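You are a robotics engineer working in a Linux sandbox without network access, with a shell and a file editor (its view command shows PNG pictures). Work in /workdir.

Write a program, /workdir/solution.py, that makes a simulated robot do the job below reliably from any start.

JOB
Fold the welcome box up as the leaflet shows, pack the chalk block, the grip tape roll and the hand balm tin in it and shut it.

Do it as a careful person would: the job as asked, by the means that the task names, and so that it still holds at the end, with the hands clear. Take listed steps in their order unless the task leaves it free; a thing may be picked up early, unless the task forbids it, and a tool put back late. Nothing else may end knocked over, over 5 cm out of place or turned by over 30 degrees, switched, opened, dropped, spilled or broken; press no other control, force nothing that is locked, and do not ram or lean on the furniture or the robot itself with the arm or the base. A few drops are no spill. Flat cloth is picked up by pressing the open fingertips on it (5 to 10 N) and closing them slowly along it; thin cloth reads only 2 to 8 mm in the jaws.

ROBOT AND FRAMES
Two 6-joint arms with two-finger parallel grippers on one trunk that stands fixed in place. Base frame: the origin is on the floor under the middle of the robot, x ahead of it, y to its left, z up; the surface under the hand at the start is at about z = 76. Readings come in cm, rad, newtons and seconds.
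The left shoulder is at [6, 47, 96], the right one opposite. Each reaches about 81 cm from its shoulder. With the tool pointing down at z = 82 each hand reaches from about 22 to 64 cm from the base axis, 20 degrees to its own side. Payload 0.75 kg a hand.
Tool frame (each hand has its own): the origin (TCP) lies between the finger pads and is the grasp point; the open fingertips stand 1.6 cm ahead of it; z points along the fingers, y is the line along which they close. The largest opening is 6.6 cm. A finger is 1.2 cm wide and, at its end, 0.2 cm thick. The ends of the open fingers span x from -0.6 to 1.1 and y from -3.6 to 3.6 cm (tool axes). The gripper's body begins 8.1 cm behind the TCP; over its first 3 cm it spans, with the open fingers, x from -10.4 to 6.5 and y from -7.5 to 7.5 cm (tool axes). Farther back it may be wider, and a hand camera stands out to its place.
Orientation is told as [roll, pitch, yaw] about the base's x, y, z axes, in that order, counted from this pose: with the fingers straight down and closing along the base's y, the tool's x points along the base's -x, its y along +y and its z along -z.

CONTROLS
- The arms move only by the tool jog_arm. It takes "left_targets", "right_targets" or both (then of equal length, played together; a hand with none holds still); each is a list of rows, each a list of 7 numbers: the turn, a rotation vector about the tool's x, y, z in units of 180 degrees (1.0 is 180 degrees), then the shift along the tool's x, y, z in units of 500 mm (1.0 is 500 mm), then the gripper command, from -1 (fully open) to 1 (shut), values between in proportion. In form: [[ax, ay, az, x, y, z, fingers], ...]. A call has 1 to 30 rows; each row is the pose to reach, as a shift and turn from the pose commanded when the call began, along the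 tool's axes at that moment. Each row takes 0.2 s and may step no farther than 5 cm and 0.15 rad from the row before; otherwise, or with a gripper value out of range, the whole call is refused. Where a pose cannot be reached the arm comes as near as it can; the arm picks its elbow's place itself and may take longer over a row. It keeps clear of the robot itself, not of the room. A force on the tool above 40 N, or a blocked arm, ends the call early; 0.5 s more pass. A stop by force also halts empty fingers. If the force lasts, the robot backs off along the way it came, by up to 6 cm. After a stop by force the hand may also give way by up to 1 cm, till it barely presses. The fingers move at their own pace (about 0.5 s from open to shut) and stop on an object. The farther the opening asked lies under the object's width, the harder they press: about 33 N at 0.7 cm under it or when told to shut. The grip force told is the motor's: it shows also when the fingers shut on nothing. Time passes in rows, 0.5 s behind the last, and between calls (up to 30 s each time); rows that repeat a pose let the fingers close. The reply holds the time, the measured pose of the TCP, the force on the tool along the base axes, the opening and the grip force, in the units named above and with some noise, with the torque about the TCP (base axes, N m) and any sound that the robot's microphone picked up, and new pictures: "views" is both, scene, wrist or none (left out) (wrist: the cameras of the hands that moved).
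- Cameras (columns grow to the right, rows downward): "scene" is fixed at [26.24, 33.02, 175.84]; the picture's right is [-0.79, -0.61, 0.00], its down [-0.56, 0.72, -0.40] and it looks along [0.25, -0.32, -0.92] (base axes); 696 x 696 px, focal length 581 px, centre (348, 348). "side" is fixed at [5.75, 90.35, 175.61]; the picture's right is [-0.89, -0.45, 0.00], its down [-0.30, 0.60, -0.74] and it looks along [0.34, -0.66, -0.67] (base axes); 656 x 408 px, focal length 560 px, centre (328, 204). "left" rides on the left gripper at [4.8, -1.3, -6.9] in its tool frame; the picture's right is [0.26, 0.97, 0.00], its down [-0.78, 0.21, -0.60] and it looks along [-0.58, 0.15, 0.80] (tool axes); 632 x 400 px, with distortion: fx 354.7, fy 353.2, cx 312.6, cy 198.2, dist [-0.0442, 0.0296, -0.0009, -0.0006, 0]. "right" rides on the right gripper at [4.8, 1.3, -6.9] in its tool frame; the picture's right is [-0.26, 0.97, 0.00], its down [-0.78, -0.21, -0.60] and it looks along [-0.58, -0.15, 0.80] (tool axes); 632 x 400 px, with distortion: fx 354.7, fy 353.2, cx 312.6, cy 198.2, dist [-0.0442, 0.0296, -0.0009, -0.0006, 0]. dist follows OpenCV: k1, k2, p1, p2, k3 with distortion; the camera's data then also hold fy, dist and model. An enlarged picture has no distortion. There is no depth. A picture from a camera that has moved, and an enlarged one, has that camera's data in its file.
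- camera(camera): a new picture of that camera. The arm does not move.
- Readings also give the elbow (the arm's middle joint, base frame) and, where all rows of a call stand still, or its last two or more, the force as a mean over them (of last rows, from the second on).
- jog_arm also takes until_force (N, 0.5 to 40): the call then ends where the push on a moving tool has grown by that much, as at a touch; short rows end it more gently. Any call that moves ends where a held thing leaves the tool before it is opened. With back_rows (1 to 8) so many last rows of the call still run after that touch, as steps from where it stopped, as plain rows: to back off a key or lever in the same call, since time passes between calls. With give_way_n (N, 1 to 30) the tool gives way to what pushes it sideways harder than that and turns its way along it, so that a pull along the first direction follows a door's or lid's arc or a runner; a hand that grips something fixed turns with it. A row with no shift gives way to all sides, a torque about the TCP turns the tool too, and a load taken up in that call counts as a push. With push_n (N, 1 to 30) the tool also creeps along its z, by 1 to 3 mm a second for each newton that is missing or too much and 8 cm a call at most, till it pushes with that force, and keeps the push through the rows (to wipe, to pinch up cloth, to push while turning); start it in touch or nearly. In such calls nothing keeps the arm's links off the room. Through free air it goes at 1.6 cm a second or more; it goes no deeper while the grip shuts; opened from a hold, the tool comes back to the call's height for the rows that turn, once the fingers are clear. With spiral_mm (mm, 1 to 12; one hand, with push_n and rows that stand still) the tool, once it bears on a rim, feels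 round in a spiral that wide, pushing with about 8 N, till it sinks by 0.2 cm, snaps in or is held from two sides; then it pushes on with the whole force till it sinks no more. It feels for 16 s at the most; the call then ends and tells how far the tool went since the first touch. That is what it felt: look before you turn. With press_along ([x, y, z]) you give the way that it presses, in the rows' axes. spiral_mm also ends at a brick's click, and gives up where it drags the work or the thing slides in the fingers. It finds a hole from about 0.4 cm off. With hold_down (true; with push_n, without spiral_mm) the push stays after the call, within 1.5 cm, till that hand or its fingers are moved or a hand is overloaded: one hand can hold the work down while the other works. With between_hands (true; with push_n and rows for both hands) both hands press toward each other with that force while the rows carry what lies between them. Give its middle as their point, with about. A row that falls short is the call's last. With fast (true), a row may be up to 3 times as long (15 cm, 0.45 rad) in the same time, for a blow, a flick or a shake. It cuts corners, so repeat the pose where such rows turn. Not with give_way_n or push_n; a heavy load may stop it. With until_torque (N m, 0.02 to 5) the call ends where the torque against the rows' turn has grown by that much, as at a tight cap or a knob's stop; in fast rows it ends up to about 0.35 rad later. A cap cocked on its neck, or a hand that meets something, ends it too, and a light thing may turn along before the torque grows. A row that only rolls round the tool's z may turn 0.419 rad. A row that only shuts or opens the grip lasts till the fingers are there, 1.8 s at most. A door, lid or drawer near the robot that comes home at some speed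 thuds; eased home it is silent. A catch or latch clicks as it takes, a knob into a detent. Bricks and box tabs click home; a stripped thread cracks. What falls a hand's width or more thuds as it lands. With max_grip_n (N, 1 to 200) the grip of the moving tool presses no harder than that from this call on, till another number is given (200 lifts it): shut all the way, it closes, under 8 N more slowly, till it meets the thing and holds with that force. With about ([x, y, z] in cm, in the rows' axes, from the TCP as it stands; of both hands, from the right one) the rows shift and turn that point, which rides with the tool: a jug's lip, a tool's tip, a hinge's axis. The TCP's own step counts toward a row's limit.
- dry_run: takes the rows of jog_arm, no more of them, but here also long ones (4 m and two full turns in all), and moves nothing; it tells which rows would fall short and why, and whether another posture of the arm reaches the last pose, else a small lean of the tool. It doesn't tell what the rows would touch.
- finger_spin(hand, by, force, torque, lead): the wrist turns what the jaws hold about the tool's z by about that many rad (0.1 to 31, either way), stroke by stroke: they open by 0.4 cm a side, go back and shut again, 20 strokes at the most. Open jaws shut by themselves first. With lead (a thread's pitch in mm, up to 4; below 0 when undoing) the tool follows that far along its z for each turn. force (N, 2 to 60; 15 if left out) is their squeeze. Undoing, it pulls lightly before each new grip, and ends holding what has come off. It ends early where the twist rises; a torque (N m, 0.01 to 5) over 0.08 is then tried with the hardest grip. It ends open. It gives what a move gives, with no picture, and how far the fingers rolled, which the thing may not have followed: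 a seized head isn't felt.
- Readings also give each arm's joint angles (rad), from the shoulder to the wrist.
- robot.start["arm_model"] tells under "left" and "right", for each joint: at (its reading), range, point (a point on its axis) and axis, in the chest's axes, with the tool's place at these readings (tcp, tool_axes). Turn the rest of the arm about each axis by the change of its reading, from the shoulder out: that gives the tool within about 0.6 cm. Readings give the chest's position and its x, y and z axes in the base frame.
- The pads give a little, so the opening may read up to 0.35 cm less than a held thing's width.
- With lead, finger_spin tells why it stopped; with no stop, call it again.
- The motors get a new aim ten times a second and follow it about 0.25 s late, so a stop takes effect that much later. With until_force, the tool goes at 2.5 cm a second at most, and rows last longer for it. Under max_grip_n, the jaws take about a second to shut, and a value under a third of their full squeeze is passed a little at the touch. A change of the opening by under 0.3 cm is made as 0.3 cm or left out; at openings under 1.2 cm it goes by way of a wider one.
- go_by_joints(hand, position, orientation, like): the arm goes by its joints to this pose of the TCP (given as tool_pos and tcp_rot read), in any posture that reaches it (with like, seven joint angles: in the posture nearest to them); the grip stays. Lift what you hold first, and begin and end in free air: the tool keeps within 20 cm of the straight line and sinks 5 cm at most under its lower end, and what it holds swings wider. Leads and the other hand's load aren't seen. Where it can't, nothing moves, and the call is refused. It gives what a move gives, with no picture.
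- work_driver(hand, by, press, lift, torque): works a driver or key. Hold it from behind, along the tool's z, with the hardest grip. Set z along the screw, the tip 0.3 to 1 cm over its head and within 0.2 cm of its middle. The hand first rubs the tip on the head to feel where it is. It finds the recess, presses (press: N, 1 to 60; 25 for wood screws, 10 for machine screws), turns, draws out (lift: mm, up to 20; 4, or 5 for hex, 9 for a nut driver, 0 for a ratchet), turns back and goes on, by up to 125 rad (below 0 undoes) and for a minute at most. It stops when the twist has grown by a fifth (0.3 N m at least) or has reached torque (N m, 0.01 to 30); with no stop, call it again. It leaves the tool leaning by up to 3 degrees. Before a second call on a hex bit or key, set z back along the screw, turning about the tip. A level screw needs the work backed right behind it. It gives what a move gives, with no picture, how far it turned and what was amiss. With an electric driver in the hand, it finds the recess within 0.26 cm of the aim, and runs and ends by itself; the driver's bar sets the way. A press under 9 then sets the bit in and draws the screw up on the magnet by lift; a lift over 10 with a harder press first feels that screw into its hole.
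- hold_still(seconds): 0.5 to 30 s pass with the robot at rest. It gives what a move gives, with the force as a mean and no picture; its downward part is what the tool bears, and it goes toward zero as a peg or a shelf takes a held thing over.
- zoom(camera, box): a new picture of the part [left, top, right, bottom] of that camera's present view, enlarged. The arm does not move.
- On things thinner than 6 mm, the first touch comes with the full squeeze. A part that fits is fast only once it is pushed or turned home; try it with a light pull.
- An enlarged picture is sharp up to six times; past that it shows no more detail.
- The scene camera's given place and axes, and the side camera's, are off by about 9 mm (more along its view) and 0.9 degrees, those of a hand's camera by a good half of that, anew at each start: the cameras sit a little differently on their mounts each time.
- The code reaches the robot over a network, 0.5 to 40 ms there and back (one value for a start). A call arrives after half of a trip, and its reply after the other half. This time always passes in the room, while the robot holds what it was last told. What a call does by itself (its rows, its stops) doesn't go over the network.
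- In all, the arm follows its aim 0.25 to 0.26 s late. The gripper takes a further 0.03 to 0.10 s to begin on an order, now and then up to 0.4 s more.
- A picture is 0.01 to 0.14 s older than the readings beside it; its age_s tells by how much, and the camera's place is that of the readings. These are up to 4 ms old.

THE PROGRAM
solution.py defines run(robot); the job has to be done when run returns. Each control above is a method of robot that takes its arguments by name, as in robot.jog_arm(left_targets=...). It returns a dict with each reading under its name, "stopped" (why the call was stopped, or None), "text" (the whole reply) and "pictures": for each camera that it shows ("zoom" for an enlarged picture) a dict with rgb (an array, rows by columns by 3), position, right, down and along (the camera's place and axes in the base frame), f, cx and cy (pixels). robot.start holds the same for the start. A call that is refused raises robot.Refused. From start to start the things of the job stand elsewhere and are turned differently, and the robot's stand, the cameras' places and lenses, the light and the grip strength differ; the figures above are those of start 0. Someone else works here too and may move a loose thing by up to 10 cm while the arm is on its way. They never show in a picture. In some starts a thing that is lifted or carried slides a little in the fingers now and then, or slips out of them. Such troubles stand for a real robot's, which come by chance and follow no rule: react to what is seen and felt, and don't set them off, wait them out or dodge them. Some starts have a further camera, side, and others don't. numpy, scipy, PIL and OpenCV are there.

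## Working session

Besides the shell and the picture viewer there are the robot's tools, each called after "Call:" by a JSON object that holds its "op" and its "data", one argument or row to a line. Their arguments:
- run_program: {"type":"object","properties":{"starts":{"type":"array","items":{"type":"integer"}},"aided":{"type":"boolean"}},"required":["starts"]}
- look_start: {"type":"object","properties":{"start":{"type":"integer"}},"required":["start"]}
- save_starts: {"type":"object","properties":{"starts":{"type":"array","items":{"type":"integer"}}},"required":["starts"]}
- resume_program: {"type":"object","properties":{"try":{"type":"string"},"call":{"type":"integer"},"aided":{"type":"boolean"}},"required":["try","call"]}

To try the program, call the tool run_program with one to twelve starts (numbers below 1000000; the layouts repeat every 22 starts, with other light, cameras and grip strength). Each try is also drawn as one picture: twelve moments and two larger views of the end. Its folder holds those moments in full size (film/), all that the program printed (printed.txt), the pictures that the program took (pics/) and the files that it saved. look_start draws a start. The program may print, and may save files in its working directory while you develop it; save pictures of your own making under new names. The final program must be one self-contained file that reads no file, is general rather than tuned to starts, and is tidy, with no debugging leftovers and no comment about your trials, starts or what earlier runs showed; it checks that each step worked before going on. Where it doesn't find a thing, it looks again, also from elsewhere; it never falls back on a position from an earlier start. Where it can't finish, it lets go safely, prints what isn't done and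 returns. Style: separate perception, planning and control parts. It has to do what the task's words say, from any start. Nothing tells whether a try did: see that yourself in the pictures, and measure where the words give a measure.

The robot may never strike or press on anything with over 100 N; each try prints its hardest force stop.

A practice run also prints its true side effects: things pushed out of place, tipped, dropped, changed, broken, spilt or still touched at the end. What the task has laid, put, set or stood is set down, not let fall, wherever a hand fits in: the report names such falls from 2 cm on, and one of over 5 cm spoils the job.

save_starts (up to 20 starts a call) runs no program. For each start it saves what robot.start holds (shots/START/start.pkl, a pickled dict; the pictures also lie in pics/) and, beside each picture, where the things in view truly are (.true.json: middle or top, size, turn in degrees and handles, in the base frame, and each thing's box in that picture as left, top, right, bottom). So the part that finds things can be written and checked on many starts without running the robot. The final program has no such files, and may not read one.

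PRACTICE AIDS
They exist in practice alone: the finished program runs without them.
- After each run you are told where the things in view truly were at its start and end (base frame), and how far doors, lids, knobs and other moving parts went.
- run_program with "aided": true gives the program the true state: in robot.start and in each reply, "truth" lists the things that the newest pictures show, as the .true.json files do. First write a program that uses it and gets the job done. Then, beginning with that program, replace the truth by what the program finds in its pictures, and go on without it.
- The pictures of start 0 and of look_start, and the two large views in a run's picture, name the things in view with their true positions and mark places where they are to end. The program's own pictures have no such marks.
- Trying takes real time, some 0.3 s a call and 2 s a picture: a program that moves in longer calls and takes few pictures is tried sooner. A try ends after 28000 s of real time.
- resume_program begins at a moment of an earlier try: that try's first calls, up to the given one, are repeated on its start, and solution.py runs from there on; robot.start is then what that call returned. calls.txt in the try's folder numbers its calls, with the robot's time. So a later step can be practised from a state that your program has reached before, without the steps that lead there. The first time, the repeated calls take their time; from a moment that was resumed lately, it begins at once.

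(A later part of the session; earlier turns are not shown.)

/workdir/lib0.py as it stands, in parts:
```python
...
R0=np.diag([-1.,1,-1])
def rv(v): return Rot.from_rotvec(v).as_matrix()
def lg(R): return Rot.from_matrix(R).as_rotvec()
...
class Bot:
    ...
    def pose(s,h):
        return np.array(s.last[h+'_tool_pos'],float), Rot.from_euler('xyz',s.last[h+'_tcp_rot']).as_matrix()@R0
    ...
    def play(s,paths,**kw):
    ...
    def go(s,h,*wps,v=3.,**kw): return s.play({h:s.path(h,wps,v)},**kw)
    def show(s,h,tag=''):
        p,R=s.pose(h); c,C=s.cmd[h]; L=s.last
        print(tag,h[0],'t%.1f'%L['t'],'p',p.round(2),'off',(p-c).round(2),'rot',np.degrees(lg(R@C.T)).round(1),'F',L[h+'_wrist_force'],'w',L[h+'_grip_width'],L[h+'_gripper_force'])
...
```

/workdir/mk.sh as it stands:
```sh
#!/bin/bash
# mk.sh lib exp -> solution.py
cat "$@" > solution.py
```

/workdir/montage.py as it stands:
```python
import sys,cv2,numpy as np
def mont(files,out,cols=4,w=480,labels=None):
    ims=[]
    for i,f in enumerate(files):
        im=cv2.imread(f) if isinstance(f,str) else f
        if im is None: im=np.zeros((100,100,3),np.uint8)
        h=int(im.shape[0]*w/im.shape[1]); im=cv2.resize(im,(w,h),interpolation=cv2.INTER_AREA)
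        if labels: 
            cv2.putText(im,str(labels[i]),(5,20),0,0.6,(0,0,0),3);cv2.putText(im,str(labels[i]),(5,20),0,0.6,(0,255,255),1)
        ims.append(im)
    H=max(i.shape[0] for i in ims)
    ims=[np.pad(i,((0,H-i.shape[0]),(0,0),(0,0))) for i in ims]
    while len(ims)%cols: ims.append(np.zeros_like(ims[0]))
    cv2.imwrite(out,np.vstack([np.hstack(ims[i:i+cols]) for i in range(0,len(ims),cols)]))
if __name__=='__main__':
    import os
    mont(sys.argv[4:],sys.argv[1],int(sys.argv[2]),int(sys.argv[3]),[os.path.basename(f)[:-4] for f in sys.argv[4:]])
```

```bash
cd /workdir/runs/005_start14 && head -80 printed.txt | cut -c1-420 | grep -v '^right_\|^chest'; python3 ../../montage.py ../../v/a.png 3 632 g[0-3].png h_open.png h3.png
```

```text
every row is in reach
t: 2.6
left_tool_pos: [40.09, 29.81, 95.38]
left_tcp_rot: [-0.012, -0.003, 0.002]
left_wrist_force: [4.1, -1.7, 4.5]
left_moment: [0.16, 0.2, -0.03]
left_grip_width: 6.6
left_gripper_force: 0.0
left_joint angles: [0.463, 0.124, 0.0, 1.775, 0.01, 1.236, 0.459]
left_elbow: [14.59, 42.71, 125.0]
left joints allow a turn about the tool's z of: [3.491, -2.618]
 l t2.6 p [40.09 29.81 95.38] off [ 0.09 -0.19  0.38] rot [-0.7 -0.2  0.1] F [4.1, -1.7, 4.5] w 6.6 0.0
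dict_keys(['stopped', 'text', 't', 'left_tool_pos', 'left_tcp_rot', 'left_wrist_force', 'left_moment', 'left_grip_width', 'left_gripper_force', 'left_joint angles', 'left_elbow', 'right_tool_pos', 'right_tcp_rot', 'right_wrist_force', 'right_moment', 'right_grip_width', 'right_gripper_force', 'right_joint angles', 'right_elbow', "left joints allow a turn about the tool's z of", 'chest position', 'chest axes', 'truth'
 l t5.6 p [ 48.03  30.02 105.62] off [0.03 0.02 0.62] rot [-1.2 -0.3  0.1] F [2.3, 0.6, 5.5] w 6.6 0.0
 l t9.0 p [ 47.96  30.16 105.37] off [-0.04  0.16  0.37] rot [-1.1 -0.2  0.3] F [1.0, 2.0, 4.4] w 6.6 0.1
 l t10.7 p [ 47.96  30.11 105.37] off [-0.04  0.11  0.37] rot [-0.9 -0.3  0.1] F [-0.3, 3.0, 3.3] w 0.0 25.4
 l t14.2 p [ 47.92  30.08 105.22] off [-0.08  0.08  0.22] rot [-0.9  0.   0.1] F [-1.2, 1.6, 2.0] w 0.0 25.6
 l t18.3 p [40.13 29.72 85.63] off [ 0.13 -0.28  0.63] rot [-1.  -0.4  0.1] F [2.0, -1.3, 4.9] w 0.0 25.8
 l t19.6 p [44.92 20.1  85.21] off [-0.08  0.1   0.21] rot [-0.8  0.1  0.3] F [-12.1, 7.9, 0.1] w 0.0 26.1
 l t21.0 p [35.15 20.   84.37] off [ 0.15  0.   -0.63] rot [0.2 1.1 0.3] F [11.0, -9.0, -3.0] w 0.0 26.0
 l t21.7 p [35.31 19.7  82.86] off [ 0.31 -0.3   0.86] rot [-1.  -0.3  0.2] F [2.5, -1.9, 4.5] w 0.0 26.1
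 l t22.5 p [34.63 20.28 83.99] off [-0.37  0.28 -1.01] rot [0.5 1.3 0.2] F [-0.7, 1.3, -7.4] w 0.0 26.3
 l t23.2 p [34.84 20.83 84.37] off [-0.16 -0.17 -0.63] rot [0.3 1.1 0.3] F [10.0, -10.0, -4.3] w 0.0 26.0
 l t23.9 p [34.83 21.18 84.35] off [-0.17 -0.12 -0.65] rot [0.3 1.1 0.3] F [9.0, -8.8, -3.3] w 0.0 26.1
 l t24.7 p [34.85 21.45 84.36] off [-0.15 -0.15 -0.64] rot [0.2 1.1 0.3] F [10.3, -8.9, -3.2] w 0.0 25.8
 l t25.4 p [34.82 21.49 84.38] off [-0.18  0.19 -0.62] rot [0.2 1.1 0.3] F [4.0, -3.6, -4.0] w 0.0 26.1
 l t26.2 p [34.7  21.28 84.43] off [-0.3   0.28 -0.57] rot [0.2 1.  0.3] F [-2.8, 3.8, -5.0] w 0.0 26.2
 l t26.9 p [34.87 20.16 85.07] off [-0.13  0.16  0.07] rot [-0.6  0.2  0.2] F [-7.7, 7.6, -1.1] w 0.0 25.5
 l t28.7 p [28.06 34.68 79.86] off [ 0.06 -0.32 -0.14] rot [-0.3  0.8  0.1] F [8.4, -5.4, -7.1] w 0.0 26.1
79 l t29.4 p [28.33 34.59 79.47] off [ 0.33 -0.41  0.47] rot [-1.1 -0.6  0.1] F [2.3, -1.9, 5.8] w 0.0 26.0
78.5 l t30.1 p [28.37 34.58 79.  ] off [ 0.37 -0.42  0.5 ] rot [-1.1 -0.6  0.1] F [2.0, -1.2, 5.7] w 0.0 26.2
78 l t30.9 p [28.37 34.59 78.54] off [ 0.37 -0.41  0.54] rot [-1.1 -0.6  0.1] F [2.6, -2.9, 6.1] w 0.0 25.4
77.5 l t31.6 p [28.34 34.61 77.95] off [ 0.34 -0.39  0.45] rot [-1.1 -0.6  0.1] F [3.3, -2.2, 7.2] w 0.0 25.7
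77 l t32.4 p [28.31 34.63 77.65] off [ 0.31 -0.37  0.65] rot [-1.1 -0.5  0.2] F [-0.3, 0.6, 21.0] w 0.0 25.8
STOP stopped in row 1 (left hand): the force on the tool passed its limit at 52 N (the readings are from after the stop); the commanded pose is now the measured one
76.5 l t33.4 p [28.32 34.72 77.65] off [0. 0. 0.] rot [0. 0. 0.] F [-4.1, 4.6, 17.7] w 0.0 0.0
STOP stopped in row 1 (left hand): the force on the tool passed its limit at 49 N (the readings are from after the stop); the commanded pose is now the measured one
76 l t34.4 p [28.31 34.72 77.66] off [0. 0. 0.] rot [0. 0. 0.] F [-2.9, 0.6, 6.1] w 0.0 0.1
STOP stopped in row 1 (left hand): the force on the tool passed its limit at 62 N (the readings are from after the stop); the commanded pose is now the measured one
75.5 l t35.3 p [28.3  34.7  77.66] off [0. 0. 0.] rot [0. 0. 0.] F [-3.5, 2.0, 7.6] w 0.0 0.0
STOP stopped in row 1 (left hand): the force on the tool passed its limit at 48 N (the readings are from after the stop); the commanded pose is now the measured one
76 l t36.2 p [28.3  34.71 77.66] off [0. 0. 0.] rot [0. 0. 0.] F [-4.0, -0.9, 8.0] w 0.0 0.1
STOP stopped in row 1 (left hand): the force on the tool passed its limit at 41 N (the readings are from after the stop); the commanded pose is now the measured one
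76.5 l t37.3 p [28.32 34.72 77.66] off [0. 0. 0.] rot [0. 0. 0.] F [-2.4, 1.5, 6.0] w 0.0 0.0
77 l t38.1 p [28.32 34.73 77.65] off [ 0.32 -0.27  0.65] rot [-0.7 -1.   0.1] F [-7.4, 1.9, 23.4] w 0.0 0.1
77.5 l t38.8 p [28.3  34.74 77.66] off [ 0.3  -0.26  0.16] rot [-0.6 -0.9  0.2] F [-1.1, 0.5, 4.4] w 0.03 0.4
78 l t39.6 p [27.91 35.02 77.68] off [-0.09  0.02 -0.32] rot [0.2 0.3 0.2] F [1.1, -1.6, -5.8] w 0.0 0.0
78.5 l t40.3 p [27.75 35.12 78.  ] off [-0.25  0.12 -0.5 ] rot [0.4 0.8 0.2] F [2.1, -1.1, -9.6] w 0.0 0.1
79 l t41.0 p [27.68 35.16 78.51] off [-0.32  0.16 -0.49] rot [0.5 0.8 0.2] F [1.3, -0.9, -9.5] w 0.0 0.1
STOP stopped in row 4 (left hand): the force on the tool changed by as much as was asked; the commanded pose now lies on the row's line, as far along as the tool got
t: 42.4
left_tool_pos: [27.97, 35.02, 78.33]
left_tcp_rot: [0.002, 0.002, 0.004]
left_wrist_force: [0.3, -1.0, -4.4]
left_moment: [-0.15, -0.27, 0.07]
left_grip_width: 0.0
left_gripper_force: 0.1
left_joint angles: [0.499, 0.162, 0.0, 2.48, 0.0, 0.503, 0.501]
left_elbow: [15.39, 41.89, 124.58]
left joints allow a turn about the tool's z of: [3.491, -2.443]
```

View /workdir/v/a.png

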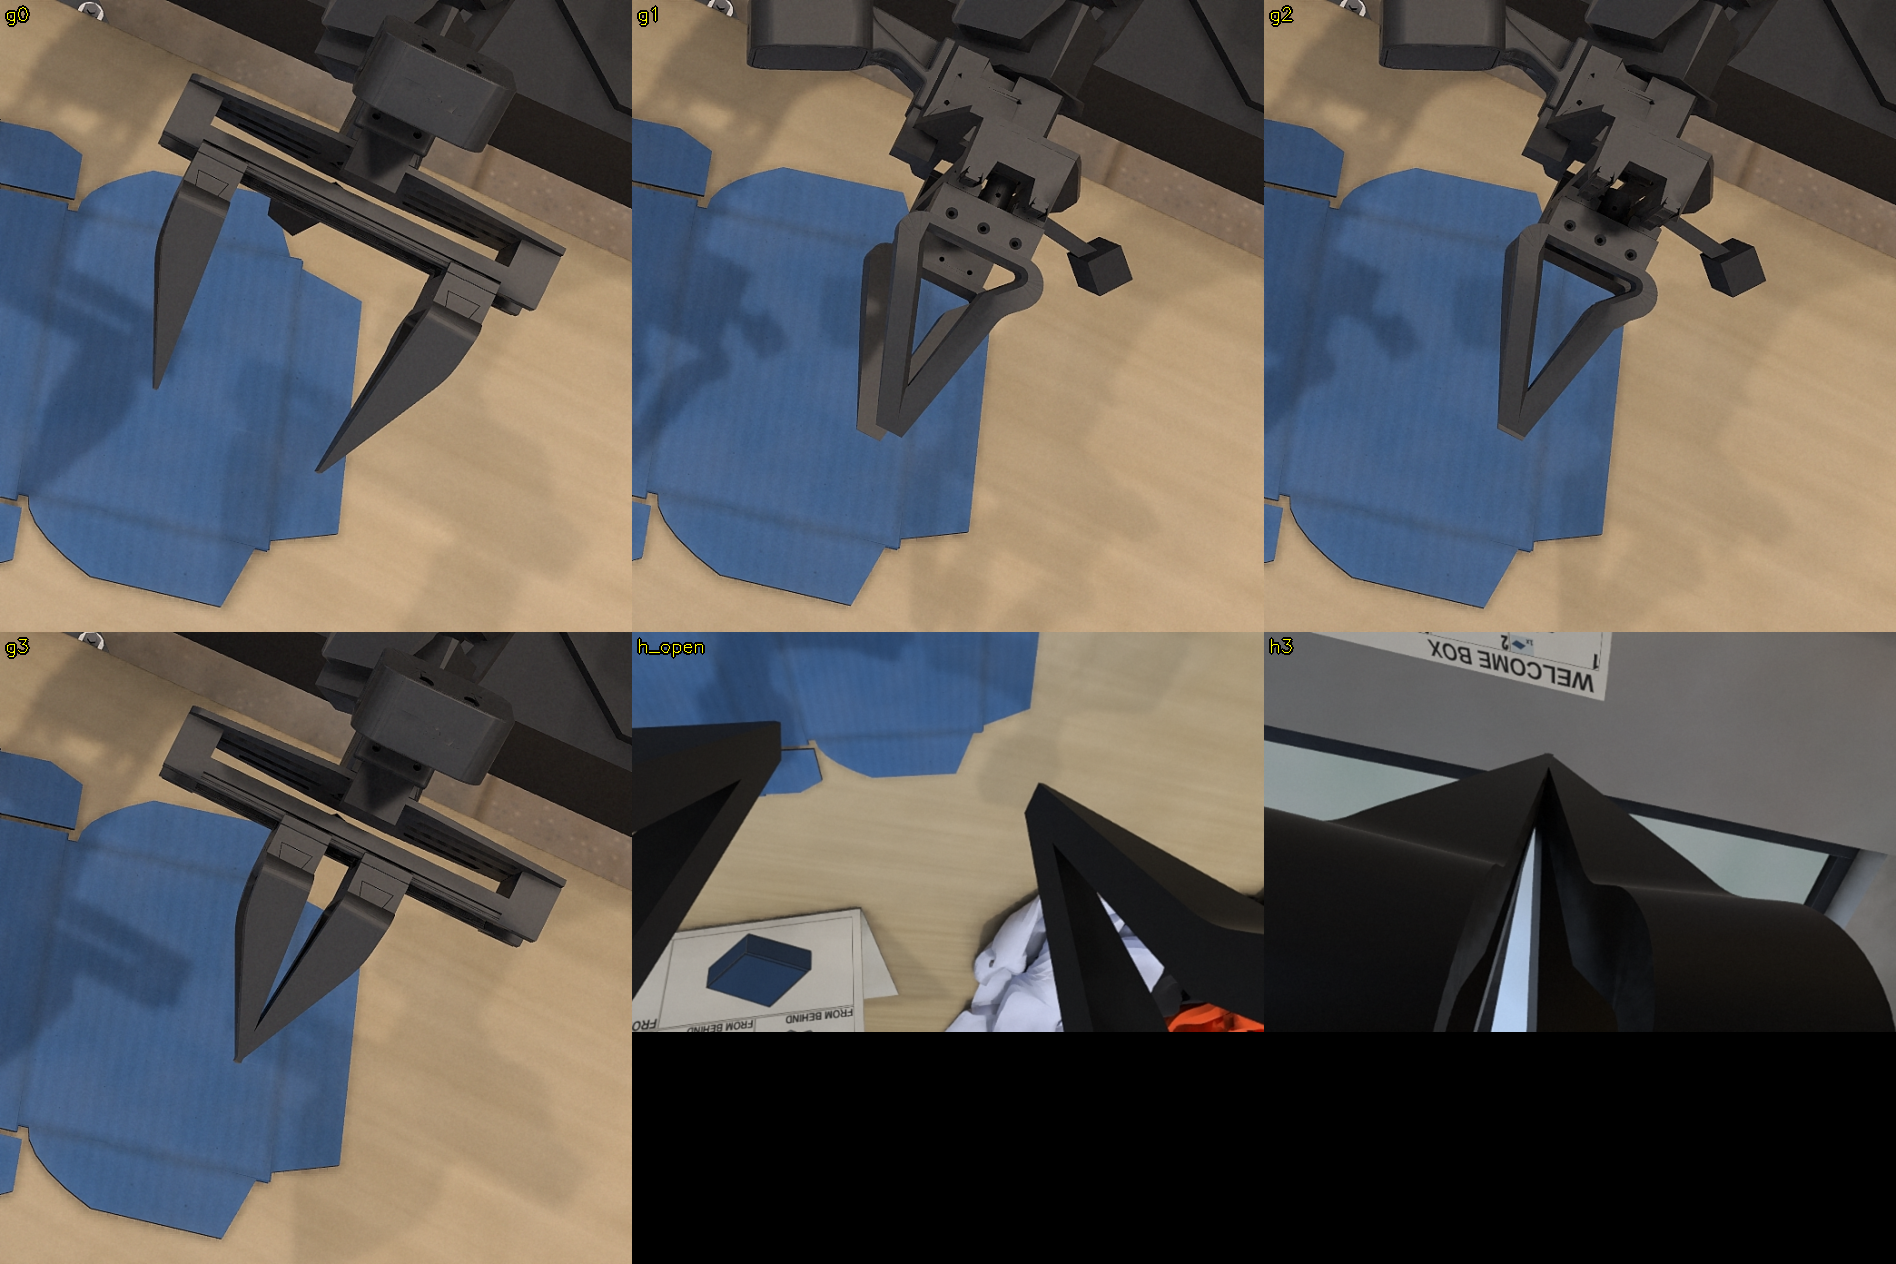

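```bash
cd /workdir && cat >> lib0.py <<'E'
SIDE={'left':-1,'right':1}
UP,FORE,HAND,KINK=math.hypot(30,6),30.,20.,math.atan2(6,30)
def _ry(a): c,s=math.cos(a),math.sin(a); return np.array([[c,0,s],[0,1,0],[-s,0,c]])
def _rz(a): c,s=math.cos(a),math.sin(a); return np.array([[c,-s,0],[s,c,0],[0,0,1]])
def shoulder(h): return np.array([6.,-47*SIDE[h],96.])
def fk(h,q):
    s=SIDE[h]; A=_rz(s*q[0]); F=A@_ry(q[1]+q[2]); R=F@_rz(s*q[3])@_ry(q[4])@_rz(s*q[5])
    return shoulder(h)+UP*(A@_ry(q[1]+KINK))[:,2]+FORE*F[:,2]+HAND*R[:,2],R
def ik(h,p,R,near=None):
    s=SIDE[h]; w=p-HAND*R[:,2]-shoulder(h); d=np.linalg.norm(w)
    if d>UP+FORE: return None
    az=math.atan2(w[1],w[0]); e=math.acos((d*d-UP*UP-FORE*FORE)/(2*UP*FORE))
    a=math.atan2(math.hypot(w[0],w[1]),w[2])-math.atan2(FORE*math.sin(e),UP+FORE*math.cos(e))
    M=(_rz(az)@_ry(a+e)).T@R
    q=np.array([s*az,a-KINK,e+KINK,s*math.atan2(M[1,2],M[0,2]),math.acos(min(1,M[2,2])),s*math.atan2(M[2,1],-M[2,0])])
    if near is not None:
        alt=q+[0,0,0,np.pi,-2*q[4],np.pi]
        c=[near+(x-near+np.pi)%(2*np.pi)-np.pi for x in (q,alt)]
        q=min(c,key=lambda x:np.abs(x-near).sum())
    return q
def joints(r,h): return np.delete(np.array(r[h+'_joint angles'],float),2)
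def rpy(R): return [float(x) for x in Rot.from_matrix(R@R0).as_euler('xyz')]
E
cat > e.py <<'E'
def run(robot):
    b=Bot(robot); log=[]
    home={'left':np.array([36,25,97.]),'right':np.array([34,-22,103.])}
    for h in home:
        b.last=robot.go_by_joints(hand=h,position=list(home[h]),orientation=[0,0,0]); b.cmd[h]=(home[h],R0); b.show(h)
    rng=np.random.default_rng(0)
    for i in range(90):
        P={}
        for h in home:
            q0=ik(h,*b.cmd[h],joints(b.last,h))
            while True:
                if i%3==0:
                    p=home[h]+rng.uniform([-8,-8,-6 if h=='left' else -1],[14,8,6]); R=rv(rng.normal(0,0.25,3))@R0
                    q=ik(h,p,R,q0)
                else:
                    q=q0+rng.normal(0,0.04 if i%3==1 else 0.015,6); p,R=fk(h,q)
                if q is not None and q[4]>0.4 and q[2]>0.5: break
            q0=q0
            P[h]=[(*fk(h,q0+(q-q0)*t),-1.) for t in np.linspace(0,1,2+int(np.abs(q-q0).max()/0.05))[1:]]
        prev={h:joints(b.last,h) for h in home}
        r=b.play(P)
        for h in home: log.append((h,prev[h],ik(h,*b.cmd[h],prev[h]),joints(r,h),b.pose(h),r[h+'_wrist_force'],r[h+'_moment']))
        if i in(10,20):
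            r=b.last=robot.hold_still(seconds=3)
            for h in home: print(h,joints(r,h)-[l for l in log if l[0]==h][-1][3])
    pickle.dump(log,open('log.pkl','wb'))
E
./mk.sh lib0.py e.py
```

```text
(no output)
```

Call:
{"op": "run_program", "data": {
  "starts": [14,3]
}}

```text
start 14: the program ran to its end; ended at 170 s after 94 calls; force stops 0; side effects: none; picture: runs/006_start14/film.png
truly, at the start (base frame, cm): welcome box middle [43.1, 10.0, 76.1], turned 15.0 degrees; chalk block middle [31.9, -15.8, 78.3], turned 9.0 degrees; welcome box inside top [43.0, 10.2, 76.3], turned 15.0 degrees; grip tape roll middle [40.8, -15.0, 78.1], turned 5.0 degrees; hand balm tin middle [49.8, -14.3, 78.1], turned 5.0 degrees; goods board middle [40.8, -15.0, 76.4], turned 5.0 degrees; welcome box left side middle [32.6, 7.2, 76.1], turned to -0.0 degrees (shut 90.0, open 0.0); welcome box left back ear middle [30.3, 16.2, 76.1], turned to 0.0 degrees (shut 90.0, open 0.0); welcome box left front ear middle [35.1, -2.0, 76.1], turned to -0.0 degrees (shut 90.0, open 0.0); welcome box inner wall middle [46.7, -3.8, 76.1], turned to 0.0 degrees (shut 90.0, open 0.0); welcome box left lid wing middle [28.9, 25.3, 76.1], turned to 0.0 degrees (shut 90.0, open 0.0); welcome box back wall middle [40.7, 19.0, 76.1], turned to -0.0 degrees (shut 90.0, open 0.0); welcome box wall top middle [46.1, -1.4, 76.1], turned to 0.0 degrees (shut 90.0, open 0.0); welcome box front wall middle [45.5, 1.0, 76.1], turned to -0.0 degrees (shut 90.0, open 0.0); table box left latch middle [58.7, -32.7, 87.9], turned to 148.0 degrees (shut 0.0, open 150.0); welcome box lid middle [38.4, 27.5, 76.1], turned to -0.0 degrees (shut 90.0, open 0.0)
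truly, at the end (base frame, cm): welcome box middle [43.1, 10.0, 76.1], turned 15.0 degrees; chalk block middle [31.9, -15.8, 78.3], turned 9.0 degrees; welcome box inside top [43.0, 10.2, 76.3], turned 15.0 degrees; grip tape roll middle [40.8, -15.0, 78.1], turned 5.0 degrees; hand balm tin middle [49.8, -14.3, 78.1], turned 5.0 degrees; welcome box lid flap middle [36.3, 35.6, 76.1], turned to 0.0 degrees (shut 90.0, open 0.0); welcome box lid middle [38.4, 27.5, 76.1], turned to -0.0 degrees (shut 90.0, open 0.0); welcome box left lid wing middle [28.9, 25.3, 76.1], turned to 0.0 degrees (shut 90.0, open 0.0); welcome box back wall middle [40.7, 19.0, 76.1], turned to -0.0 degrees (shut 90.0, open 0.0); welcome box right lid wing middle [47.9, 30.3, 76.1], turned to 0.0 degrees (shut 90.0, open 0.0); welcome box left back ear middle [30.3, 16.2, 76.1], turned to 0.0 degrees (shut 90.0, open 0.0); welcome box right back ear middle [51.1, 21.7, 76.1], turned to 0.0 degrees (shut 90.0, open 0.0); table box left latch middle [58.7, -32.7, 87.9], turned to 148.0 degrees (shut 0.0, open 150.0); goods board middle [40.8, -15.0, 76.4], turned 5.0 degrees; welcome box left side middle [32.6, 7.2, 76.1], turned to -0.0 degrees (shut 90.0, open 0.0); welcome box right side middle [53.5, 12.8, 76.1], turned to 0.0 degrees (shut 90.0, open 0.0)
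truly, parts that move: welcome box left side turns from 90 (shut) to 0 (open) degrees: -0 at the start, -0 to -0 on the way, -0 at the end; welcome box left back ear turns from 90 (shut) to 0 (open) degrees: 0 at the start, 0 to 0 on the way, 0 at the end; welcome box left front ear turns from 90 (shut) to 0 (open) degrees: -0 at the start, -0 to -0 on the way, -0 at the end; welcome box inner wall turns from 90 (shut) to 0 (open) degrees: 0 at the start, 0 to 0 on the way, 0 at the end; welcome box left lid wing turns from 90 (shut) to 0 (open) degrees: 0 at the start, 0 to 0 on the way, 0 at the end; welcome box back wall turns from 90 (shut) to 0 (open) degrees: -0 at the start, -0 to -0 on the way, -0 at the end; welcome box wall top turns from 90 (shut) to 0 (open) degrees: 0 at the start, 0 to 0 on the way, 0 at the end; welcome box front wall turns from 90 (shut) to 0 (open) degrees: -0 at the start, -0 to -0 on the way, -0 at the end
 l t1.5 p [35.97 24.88 95.76] off [-0.03 -0.12 -1.24] rot [ 1.1  1.6 -0. ] F [11.8, -8.5, 0.8] w 6.6 0.0
 r t2.5 p [ 34.04 -21.71 101.8 ] off [ 0.04  0.29 -1.2 ] rot [-1.4  1.7  0. ] F [10.8, 10.4, 4.2] w 6.6 0.0
left [ 0.    -0.003 -0.004  0.    -0.002 -0.001]
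right [-0.005  0.     0.002  0.007  0.     0.   ]
left [ 0.     0.001 -0.004  0.004  0.002 -0.003]
right [ 0.    -0.002  0.002  0.     0.     0.   ]

start 3: the program ran to its end; ended at 167 s after 94 calls; force stops 0; side effects: none; picture: runs/006_start3/film.png
truly, at the start (base frame, cm): welcome box middle [44.9, 35.8, 76.1], turned -129.0 degrees; chalk block middle [36.8, -4.3, 78.3], turned 25.0 degrees; welcome box inside top [45.0, 35.7, 76.3], turned -129.0 degrees; grip tape roll middle [45.2, -1.0, 78.1], turned 21.0 degrees; hand balm tin middle [53.6, 2.2, 78.1], turned 21.0 degrees; goods board middle [45.2, -1.0, 76.4], turned 21.0 degrees; welcome box back wall middle [52.1, 29.9, 76.1], turned to -0.0 degrees (shut 90.0, open 0.0); table box left latch middle [58.7, -12.7, 87.9], turned to 148.0 degrees (shut 0.0, open 150.0); welcome box right side middle [38.0, 27.4, 76.1], turned to 0.0 degrees (shut 90.0, open 0.0); welcome box front wall middle [37.6, 41.7, 76.1], turned to -0.0 degrees (shut 90.0, open 0.0); welcome box left side middle [51.7, 44.2, 76.1], turned to 0.0 degrees (shut 90.0, open 0.0); welcome box right back ear middle [45.2, 21.6, 76.1], turned to 0.0 degrees (shut 90.0, open 0.0); welcome box left back ear middle [58.9, 38.3, 76.1], turned to 0.0 degrees (shut 90.0, open 0.0); welcome box wall top middle [35.7, 43.3, 76.1], turned to -0.0 degrees (shut 90.0, open 0.0); welcome box right front ear middle [30.7, 33.5, 76.1], turned to -0.0 degrees (shut 90.0, open 0.0); welcome box left front ear middle [44.3, 50.2, 76.1], turned to -0.0 degrees (shut 90.0, open 0.0)
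truly, at the end (base frame, cm): welcome box middle [44.9, 35.8, 76.1], turned -129.0 degrees; chalk block middle [36.8, -4.3, 78.3], turned 25.0 degrees; welcome box inside top [45.0, 35.7, 76.3], turned -129.0 degrees; grip tape roll middle [45.2, -1.0, 78.1], turned 21.0 degrees; hand balm tin middle [53.6, 2.2, 78.1], turned 21.0 degrees; welcome box right front ear middle [30.7, 33.5, 76.1], turned to -0.0 degrees (shut 90.0, open 0.0); welcome box right side middle [38.0, 27.4, 76.1], turned to 0.0 degrees (shut 90.0, open 0.0); welcome box front wall middle [37.6, 41.7, 76.1], turned to -0.0 degrees (shut 90.0, open 0.0); welcome box wall top middle [35.7, 43.3, 76.1], turned to -0.0 degrees (shut 90.0, open 0.0); welcome box inner wall middle [33.8, 44.8, 76.1], turned to -0.0 degrees (shut 90.0, open 0.0); welcome box right back ear middle [45.2, 21.6, 76.1], turned to 0.0 degrees (shut 90.0, open 0.0); welcome box back wall middle [52.1, 29.9, 76.1], turned to -0.0 degrees (shut 90.0, open 0.0); welcome box left front ear middle [44.3, 50.2, 76.1], turned to -0.0 degrees (shut 90.0, open 0.0); welcome box left side middle [51.7, 44.2, 76.1], turned to 0.0 degrees (shut 90.0, open 0.0); table box left latch middle [58.7, -12.7, 87.9], turned to 148.0 degrees (shut 0.0, open 150.0); storage box middle [59.0, -30.0, 84.0], turned -89.0 degrees
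truly, parts that move: welcome box back wall turns from 90 (shut) to 0 (open) degrees: -0 at the start, -0 to -0 on the way, -0 at the end; table box left latch turns from 0 (shut) to 150 (open) degrees: 148 at the start, 148 to 148 on the way, 148 at the end; welcome box right side turns from 90 (shut) to 0 (open) degrees: 0 at the start, 0 to 0 on the way, 0 at the end; welcome box front wall turns from 90 (shut) to 0 (open) degrees: -0 at the start, -0 to -0 on the way, -0 at the end; welcome box left side turns from 90 (shut) to 0 (open) degrees: 0 at the start, 0 to 0 on the way, 0 at the end; welcome box right back ear turns from 90 (shut) to 0 (open) degrees: 0 at the start, 0 to 0 on the way, 0 at the end; welcome box left back ear turns from 90 (shut) to 0 (open) degrees: 0 at the start, 0 to 0 on the way, 0 at the end; welcome box wall top turns from 90 (shut) to 0 (open) degrees: -0 at the start, -0 to -0 on the way, -0 at the end
 l t1.2 p [36.14 25.06 95.77] off [ 0.14  0.06 -1.23] rot [ 1.1  1.5 -0. ] F [11.5, -8.7, 1.0] w 6.6 0.0
 r t2.4 p [ 34.08 -21.67 101.68] off [ 0.08  0.33 -1.32] rot [-1.3  1.4  0. ] F [10.6, 9.3, 3.4] w 6.6 0.0
left [ 0.     0.    -0.005  0.     0.     0.   ]
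right [-0.004  0.     0.004  0.001  0.     0.   ]
left [ 0.002  0.    -0.002  0.001  0.     0.   ]
right [ 0.    -0.003  0.007  0.     0.     0.   ]
```

```bash
cd /workdir; python3 -c "import matplotlib" ; cat > plot.py <<'E'
import numpy as np,cv2
def scatter(sets,w=400,h=300,title='',line=False):
    im=np.full((h,w,3),255,np.uint8); A=np.vstack([np.column_stack(s[:2]) for s in sets]); lo,hi=np.nanmin(A,0),np.nanmax(A,0); hi=hi+1e-9
    f=lambda x,y:(int(20+(x-lo[0])/(hi[0]-lo[0])*(w-30)),int(h-20-(y-lo[1])/(hi[1]-lo[1])*(h-45)))
    cv2.line(im,f(lo[0],0),f(hi[0],0),(200,200,200));cv2.line(im,f(0,lo[1]),f(0,hi[1]),(200,200,200))
    C=[(200,0,0),(0,0,200),(0,150,0),(0,150,200),(150,0,150),(0,0,0)]
    for k,s in enumerate(sets):
        P=[f(x,y) for x,y in zip(s[0],s[1]) if np.isfinite(y)]
        for p in P: cv2.circle(im,p,2,C[k%6],-1)
        if line: cv2.polylines(im,[np.array(P)],False,C[k%6])
    cv2.putText(im,'%s x[%.3g,%.3g] y[%.3g,%.3g]'%(title,lo[0],hi[0],lo[1],hi[1]),(3,14),0,0.42,(0,0,0),1)
    return im
E
python3 - <<'E'
import pickle,numpy as np,cv2
from plot import scatter
from lib0 import *
L=[pickle.load(open(f'runs/006_start{s}/log.pkl','rb')) for s in (14,3)]
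print(max(np.abs(fk(l[0],l[3])[0]-l[4][0]).max() for l in L[0]))
ims=[]
for j in range(6):
    S=[]
    for log in L:
        for h in ('left','right'):
            a=[l for l in log if l[0]==h]
            S.append(([np.clip(l[2][j]-l[1][j],-.15,.15) for l in a],[l[2][j]-l[3][j] for l in a]))
    ims.append(scatter(S,500,350,'j%d'%j))
cv2.imwrite('v/a.png',np.vstack([np.hstack(ims[:3]),np.hstack(ims[3:])]))
E
```

```text
0.10574795445397456Traceback (most recent call last):
  File "<string>", line 1, in <module>
    import matplotlib
ModuleNotFoundError: No module named 'matplotlib'
```

View /workdir/v/a.png

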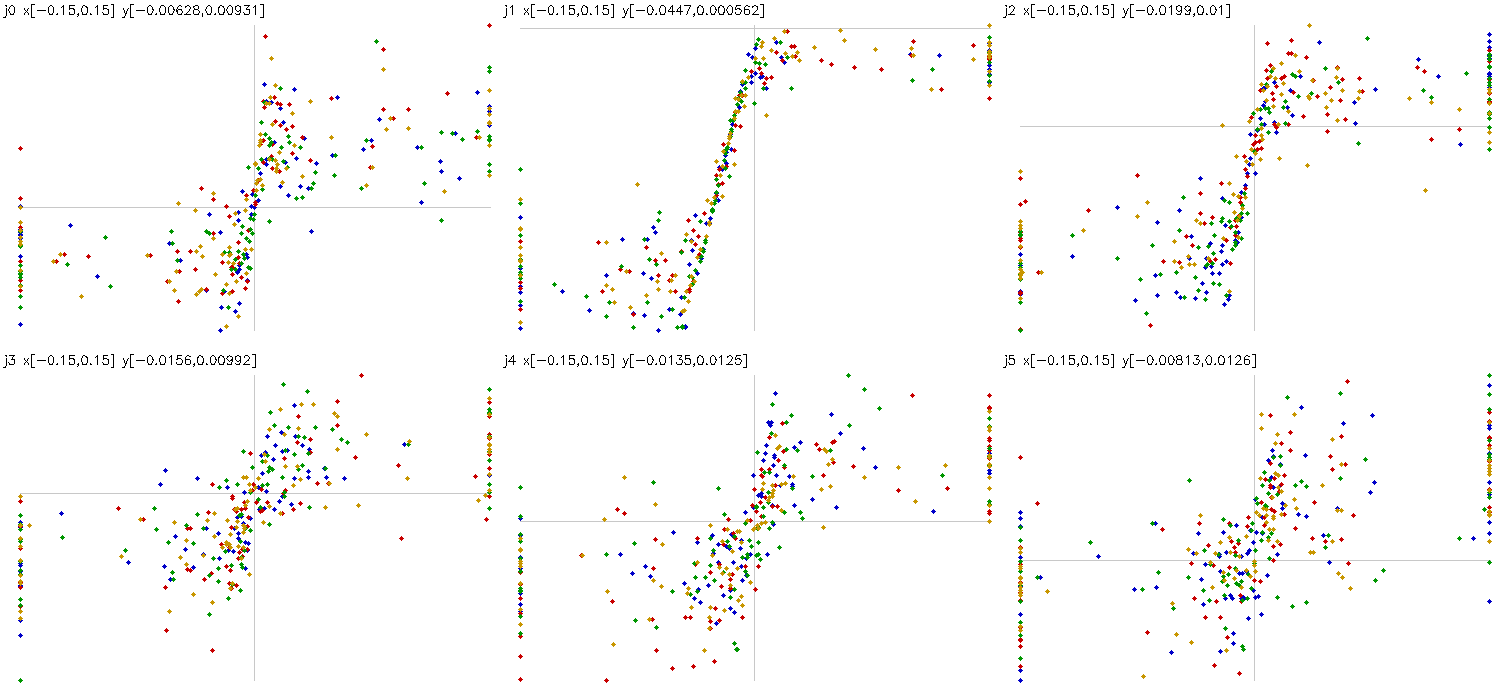

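```bash
cd /workdir && python3 - <<'E'
import pickle,numpy as np,cv2
from lib0 import *
np.set_printoptions(precision=4,suppress=True,linewidth=150)
L=[pickle.load(open(f'runs/006_start{s}/log.pkl','rb')) for s in (14,3)]
for log in L:
  for h in ('left','right'):
    a=[l for l in log if l[0]==h]
    qm=np.array([ik(h,*l[4],l[3]) for l in a]); qr=np.array([l[3] for l in a]); qc=np.array([l[2] for l in a]); q0=np.array([l[1] for l in a])
    print(h,'read-ik',(qr-qm).std(0),(qr-qm).mean(0))
    e=qc-qm; d=qm-q0
    out=[]
    for j in range(6):
        m=np.abs(d[:,j])>0.012
        s=np.sign(d[m,j]); reach=np.array([np.hypot(*(fk(h,q)[0]-shoulder(h))[:2]) for q in qm[m]])/50-1
        A=np.column_stack([s*0+1,s,reach,s*reach]); c=np.linalg.lstsq(A,e[m,j],rcond=None)[0]
        print('  j',j,c,'res %.4f'%(e[m,j]-A@c).std(),m.sum())
E
cat > e.py <<'E'
def run(robot):
    np.set_printoptions(precision=1,suppress=True,linewidth=150)
    b=Bot(robot); log=[]
    h='left'; home=np.array([40,20,90.])
    b.last=robot.go_by_joints(hand=h,position=list(home),orientation=[0,0,0]); b.cmd[h]=(home,R0)
    def pr(tag):
        n=joints(b.last,h); print(tag,b.last['t'],1000*(ik(h,*b.cmd[h],n)-ik(h,*b.pose(h),n)),10*(b.pose(h)[0]-b.cmd[h][0]),b.last['left_wrist_force'])
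    pr('0')
    for i in range(4):
        b.last=robot.hold_still(seconds=0.5); pr('hold')
    for i in range(3):
        b.go(h,(None,)); pr('row')
    for sg in (1,-1):
      for i in range(7):
        q=ik(h,*b.cmd[h],joints(b.last,h))+sg*np.array([1,1,-1,1,1,1])*0.012
        b.go(h,fk(h,q)); pr('step%d'%sg)
      for i in range(2):
        b.go(h,(None,)); pr('row')
E
./mk.sh lib0.py e.py
```

```text
left read-ik [0.0008 0.0008 0.001  0.0009 0.001  0.0011] [-0.0003  0.0017 -0.0014  0.0006  0.0001 -0.0013]
  j 0 [-0.0005  0.0023 -0.0023 -0.0019] res 0.0017 55
  j 1 [-0.0245  0.019  -0.0262  0.0114] res 0.0032 38
  j 2 [-0.0052  0.0074  0.0043 -0.0052] res 0.0032 58
  j 3 [ 0.0011  0.0015  0.0082 -0.012 ] res 0.0027 61
  j 4 [0.0007 0.0049 0.0041 0.0043] res 0.0027 55
  j 5 [-0.0004  0.0011 -0.005  -0.0097] res 0.0032 55
right read-ik [0.0008 0.0008 0.001  0.0008 0.0009 0.0011] [-0.0001  0.0018 -0.0014  0.0007  0.     -0.0008]
  j 0 [ 0.0001  0.0031 -0.0041 -0.0004] res 0.0017 58
  j 1 [-0.0237  0.019  -0.025   0.0136] res 0.0028 53
  j 2 [-0.0066  0.0081 -0.0075  0.0041] res 0.0034 59
  j 3 [0.0004 0.005  0.0032 0.0048] res 0.0030 64
  j 4 [0.0011 0.0067 0.0068 0.0037] res 0.0036 62
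  j 5 [-0.0005  0.0042 -0.0081  0.0043] res 0.0029 64
left read-ik [0.0008 0.0008 0.0009 0.0009 0.001  0.001 ] [-0.0001  0.0019 -0.0015  0.0002  0.0002 -0.001 ]
  j 0 [-0.0004  0.0014 -0.0018 -0.008 ] res 0.0013 56
  j 1 [-0.0251  0.0188 -0.0314  0.0142] res 0.0032 39
  j 2 [-0.0062  0.008   0.0019 -0.0025] res 0.0028 59
  j 3 [ 0.0011  0.0028  0.0074 -0.0067] res 0.0028 61
  j 4 [ 0.0007  0.0046 -0.0009  0.0017] res 0.0036 56
  j 5 [-0.0006  0.0016 -0.007  -0.0054] res 0.0033 59
right read-ik [0.0007 0.0008 0.001  0.0009 0.001  0.001 ] [-0.      0.0017 -0.0014  0.0006  0.0002 -0.0008]
  j 0 [-0.0005  0.0017 -0.004  -0.0058] res 0.0013 58
  j 1 [-0.0245  0.0193 -0.0294  0.0116] res 0.0028 50
  j 2 [-0.0055  0.0056  0.0022 -0.0045] res 0.0032 59
  j 3 [-0.0001  0.004   0.0003  0.0003] res 0.0028 61
  j 4 [ 0.0007  0.0036  0.0029 -0.0032] res 0.0031 61
  j 5 [-0.0004  0.0012 -0.0037 -0.0065] res 0.0026 60
```

Call:
{"op": "run_program", "data": {
  "starts": [14]
}}

```text
start 14: the program ran to its end; ended at 21 s after 26 calls; force stops 0; side effects: none; picture: runs/007_start14/film.png
truly, at the start (base frame, cm): welcome box middle [43.1, 10.0, 76.1], turned 15.0 degrees; chalk block middle [31.9, -15.8, 78.3], turned 9.0 degrees; welcome box inside top [43.0, 10.2, 76.3], turned 15.0 degrees; grip tape roll middle [40.8, -15.0, 78.1], turned 5.0 degrees; hand balm tin middle [49.8, -14.3, 78.1], turned 5.0 degrees; goods board middle [40.8, -15.0, 76.4], turned 5.0 degrees; welcome box left side middle [32.6, 7.2, 76.1], turned to -0.0 degrees (shut 90.0, open 0.0); welcome box left back ear middle [30.3, 16.2, 76.1], turned to 0.0 degrees (shut 90.0, open 0.0); welcome box left front ear middle [35.1, -2.0, 76.1], turned to -0.0 degrees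 (shut 90.0, open 0.0); welcome box inner wall middle [46.7, -3.8, 76.1], turned to 0.0 degrees (shut 90.0, open 0.0); welcome box left lid wing middle [28.9, 25.3, 76.1], turned to 0.0 degrees (shut 90.0, open 0.0); welcome box back wall middle [40.7, 19.0, 76.1], turned to -0.0 degrees (shut 90.0, open 0.0); welcome box wall top middle [46.1, -1.4, 76.1], turned to 0.0 degrees (shut 90.0, open 0.0); welcome box front wall middle [45.5, 1.0, 76.1], turned to -0.0 degrees (shut 90.0, open 0.0); table box left latch middle [58.7, -32.7, 87.9], turned to 148.0 degrees (shut 0.0, open 150.0); welcome box lid middle [38.4, 27.5, 76.1], turned to -0.0 degrees (shut 90.0, open 0.0)
truly, at the end (base frame, cm): welcome box middle [43.1, 10.0, 76.1], turned 15.0 degrees; chalk block middle [31.9, -15.8, 78.3], turned 9.0 degrees; welcome box inside top [43.0, 10.2, 76.3], turned 15.0 degrees; grip tape roll middle [40.8, -15.0, 78.1], turned 5.0 degrees; hand balm tin middle [49.8, -14.3, 78.1], turned 5.0 degrees; welcome box back wall middle [40.7, 19.0, 76.1], turned to -0.0 degrees (shut 90.0, open 0.0); welcome box lid middle [38.4, 27.5, 76.1], turned to -0.0 degrees (shut 90.0, open 0.0); welcome box left back ear middle [30.3, 16.2, 76.1], turned to 0.0 degrees (shut 90.0, open 0.0); welcome box right back ear middle [51.1, 21.7, 76.1], turned to 0.0 degrees (shut 90.0, open 0.0); welcome box left lid wing middle [28.9, 25.3, 76.1], turned to 0.0 degrees (shut 90.0, open 0.0); welcome box right lid wing middle [47.9, 30.3, 76.1], turned to 0.0 degrees (shut 90.0, open 0.0); welcome box left side middle [32.6, 7.2, 76.1], turned to -0.0 degrees (shut 90.0, open 0.0); welcome box right side middle [53.5, 12.8, 76.1], turned to 0.0 degrees (shut 90.0, open 0.0); welcome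 box lid flap middle [36.3, 35.6, 76.1], turned to 0.0 degrees (shut 90.0, open 0.0); welcome box front wall middle [45.5, 1.0, 76.1], turned to -0.0 degrees (shut 90.0, open 0.0); welcome box wall top middle [46.1, -1.4, 76.1], turned to 0.0 degrees (shut 90.0, open 0.0)
truly, parts that move: welcome box left side turns from 90 (shut) to 0 (open) degrees: -0 at the start, -0 to -0 on the way, -0 at the end; welcome box left back ear turns from 90 (shut) to 0 (open) degrees: 0 at the start, 0 to 0 on the way, 0 at the end; welcome box left front ear turns from 90 (shut) to 0 (open) degrees: -0 at the start, -0 to -0 on the way, -0 at the end; welcome box inner wall turns from 90 (shut) to 0 (open) degrees: 0 at the start, 0 to 0 on the way, 0 at the end; welcome box left lid wing turns from 90 (shut) to 0 (open) degrees: 0 at the start, 0 to 0 on the way, 0 at the end; welcome box back wall turns from 90 (shut) to 0 (open) degrees: -0 at the start, -0 to -0 on the way, -0 at the end; welcome box wall top turns from 90 (shut) to 0 (open) degrees: 0 at the start, 0 to 0 on the way, 0 at the end; welcome box front wall turns from 90 (shut) to 0 (open) degrees: -0 at the start, -0 to -0 on the way, -0 at the end
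0 1.4 [-1.6 -2.1  1.1 -2.7 -2.1  1.5] [-0.9 -0.8 -0.6] [2.4, -1.6, 4.8]
hold 2.4 [-0.5 -1.7 -2.7 -2.7  1.3  0.6] [-1.  -0.1 -1.5] [1.9, -2.9, 5.0]
hold 3.5 [-0.8 -2.5 -2.6 -1.7 -0.  -0.1] [-1.2  0.1 -1.8] [1.5, -2.0, 5.1]
hold 4.5 [-0.5 -2.7 -2.7 -1.7  0.2  0.2] [-1.1  0.2 -1.9] [1.5, -1.0, 4.8]
hold 5.5 [-0.3 -2.5 -4.1 -1.7  1.4  0.4] [-1.2  0.4 -2.2] [0.3, -0.8, 4.4]
row 6.3 [-0.1 -2.6 -4.7 -1.7  2.1  0.6] [-1.2  0.5 -2.4] [0.3, -1.0, 4.1]
row 7.0 [-0.4 -2.9 -5.2 -1.7  3.   0.3] [-1.3  0.4 -2.7] [-1.3, 0.0, 3.9]
row 7.8 [ 0.1 -4.  -3.9 -3.   1.2  1.4] [-1.3  0.4 -2.8] [0.1, -0.6, 4.0]
step1 8.5 [  0.7  -3.5 -15.    3.2   6.2   6.5] [-2.4  3.1 -5.6] [-11.1, 9.7, -1.3]
step1 9.3 [  2.1  -1.1 -16.7   3.2   8.1   3.6] [-2.   3.6 -5. ] [-10.2, 9.7, -0.9]
step1 10.1 [  2.7  -0.8 -17.7   1.2   6.8   2.8] [-2.4  3.9 -5.1] [-11.5, 9.5, -2.1]
step1 10.8 [  2.3  -2.8 -13.8   2.6   6.8   4.4] [-1.5  3.3 -5. ] [-10.1, 10.0, -1.9]
step1 11.6 [  3.2  -1.3 -16.5   2.2   8.8   5. ] [-1.5  3.8 -5. ] [-11.0, 9.7, -0.4]
step1 12.3 [ 2.1 -5.7 -9.6  3.6 -0.1 -1.3] [-1.5  3.6 -5. ] [-10.3, 9.8, -0.9]
step1 13.1 [  1.6  -1.3 -15.4   4.9   6.1   2.1] [-1.7  3.8 -4.7] [-10.6, 10.6, -1.9]
row 13.8 [  1.1  -2.7 -13.9   4.8   6.    1.6] [-1.6  3.4 -4.9] [-8.9, 9.6, -0.3]
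row 14.6 [  1.   -3.  -12.9   5.1   5.2   3.4] [-1.5  3.3 -4.8] [-9.1, 9.5, -0.7]
step-1 15.3 [ -3.  -15.5   0.1  -4.1  -6.9  -3.7] [-3.3  0.2 -6.6] [0.7, -0.8, 2.0]
step-1 16.1 [ -3.6 -26.3   0.8   1.   -4.4  -2.7] [ -2.9   0.7 -11.2] [8.0, -8.0, 0.3]
step-1 16.8 [ -0.1 -38.8   2.6  -5.9  -7.   -0.6] [ -3.4   1.4 -16.1] [11.4, -9.8, -0.3]
step-1 17.6 [ -4.7 -43.9   4.6   1.6  -6.1  -5.6] [ -3.4   0.6 -17.8] [12.6, -11.0, -1.6]
step-1 18.4 [ -0.7 -40.5  -1.3  -2.4  -0.2   2. ] [ -3.1   1.6 -17.9] [10.1, -8.3, -3.6]
step-1 19.1 [ -0.9 -45.2   6.2  -3.7  -7.2  -2.7] [ -2.7   0.8 -17.9] [11.3, -10.9, -2.0]
step-1 19.9 [ -1.7 -44.4   4.5  -4.7  -5.3  -4.3] [ -3.1   0.4 -18. ] [12.4, -10.8, -3.1]
row 20.6 [ -0.4 -40.8   1.3  -3.5  -2.8  -3.5] [ -2.8   1.2 -17.3] [12.4, -10.1, -1.8]
row 21.4 [ -0.3 -40.2   0.8  -3.5  -2.8  -3.5] [ -2.9   1.3 -17.2] [11.5, -9.8, -2.1]
```

```bash
cd /workdir && cat > fitarm.py <<'E'
import pickle,numpy as np,cv2
from lib0 import *
from lib0 import _ry,_rz
from scipy.optimize import least_squares
np.set_printoptions(precision=4,suppress=True,linewidth=150)
L=[pickle.load(open(f'runs/006_start{s}/log.pkl','rb')) for s in (14,3)]
def jac(h,q):
    p,R=fk(h,q); J=np.zeros((6,6))
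    for j in range(6):
        d=np.zeros(6); d[j]=1e-5; p2,R2=fk(h,q+d); J[:3,j]=(p2-p)/1e-5; J[3:,j]=lg(R2@R.T)/1e-5
    return J
def load(h,q):
    p,R=fk(h,q); s=SIDE[h]; r=np.array([np.cos(s*q[0]),np.sin(s*q[0]),0]); t=R[:,2]@r
    g2=math.sin(q[1]+q[2])+0.35*t
    return 0.55*math.sin(q[1]+KINK)+0.45*g2,g2
D=[]
for log in L:
  for h in ('left','right'):
    a=[l for l in log if l[0]==h]
    for i,l in enumerate(a):
        if i==0: continue
        D.append((h,ik(h,*a[i-1][4],l[1]),l[2],l[4],jac(h,l[2]),load(h,l[2]),np.r_[l[5],l[6]]))
def pred(x,d):
    h,q0,qc,_,J,(g1,g2),_=d
    sag=np.array([0,x[0]+x[1]*g1,x[2]+x[3]*g2,0,0,0]); de=np.array([x[4],x[5]+x[6]*g1,x[7]+x[8]*g2,x[9],x[10],x[11]])
    return np.clip(qc-q0,sag-de,sag+de)
def res(x):
    o=[]
    for d in D:
        p,R=fk(d[0],d[2]-pred(x,d)); o.append(np.r_[p-d[3][0],5*lg(R@d[3][1].T)])
    return np.ravel(o)
x=least_squares(res,[0,-.03,0,-.005,.002,.01,.01,.004,.004,.003,.004,.002],loss='soft_l1',f_scale=0.1).x
print(x); r=res(x).reshape(-1,6); print(r.std(0),np.abs(r).max(0))
T=np.array([np.diag([.01]*3+[1]*3).dot(d[4]).T@d[6] for d in D]); E=np.array([d[2]-ik(d[0],*d[3],d[2]) for d in D]); G=np.array([d[5] for d in D])
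for j in range(6):
    A=np.column_stack([E[:,j],E[:,j]*0+1,G]); c=np.linalg.lstsq(A,T[:,j],rcond=None)[0]; print(j,c,(T[:,j]-A@c).std(),T[:,j].std())
E
python3 fitarm.py
```

```text
[ 0.0018 -0.0348 -0.0038 -0.0022  0.0026  0.0064  0.0175  0.0089 -0.0013  0.0031  0.0041  0.0028]
[0.0604 0.064  0.0834 0.0142 0.0154 0.0115] [0.2086 0.1899 0.3435 0.0393 0.0497 0.0315]
0 [-40.8411   1.973   -0.8622  -1.4044] 0.5545407536563167 0.5818016547399781
1 [-38.5674  -5.2668   3.0237   3.2076] 1.1684200239176294 1.2966792699096574
2 [-330.5548   -6.2655    6.1363    0.6556] 1.3341730933419471 3.094608738396125
3 [-3.5074 -0.4122  0.2438  0.2626] 0.28173968144115835 0.2831263640725409
4 [ 19.5826 -11.2021  10.7253   4.4551] 1.638047589223587 1.9336992349586344
5 [-3.4564  0.0796 -0.0232 -0.0601] 0.038218717723253096 0.04105843076106773
```

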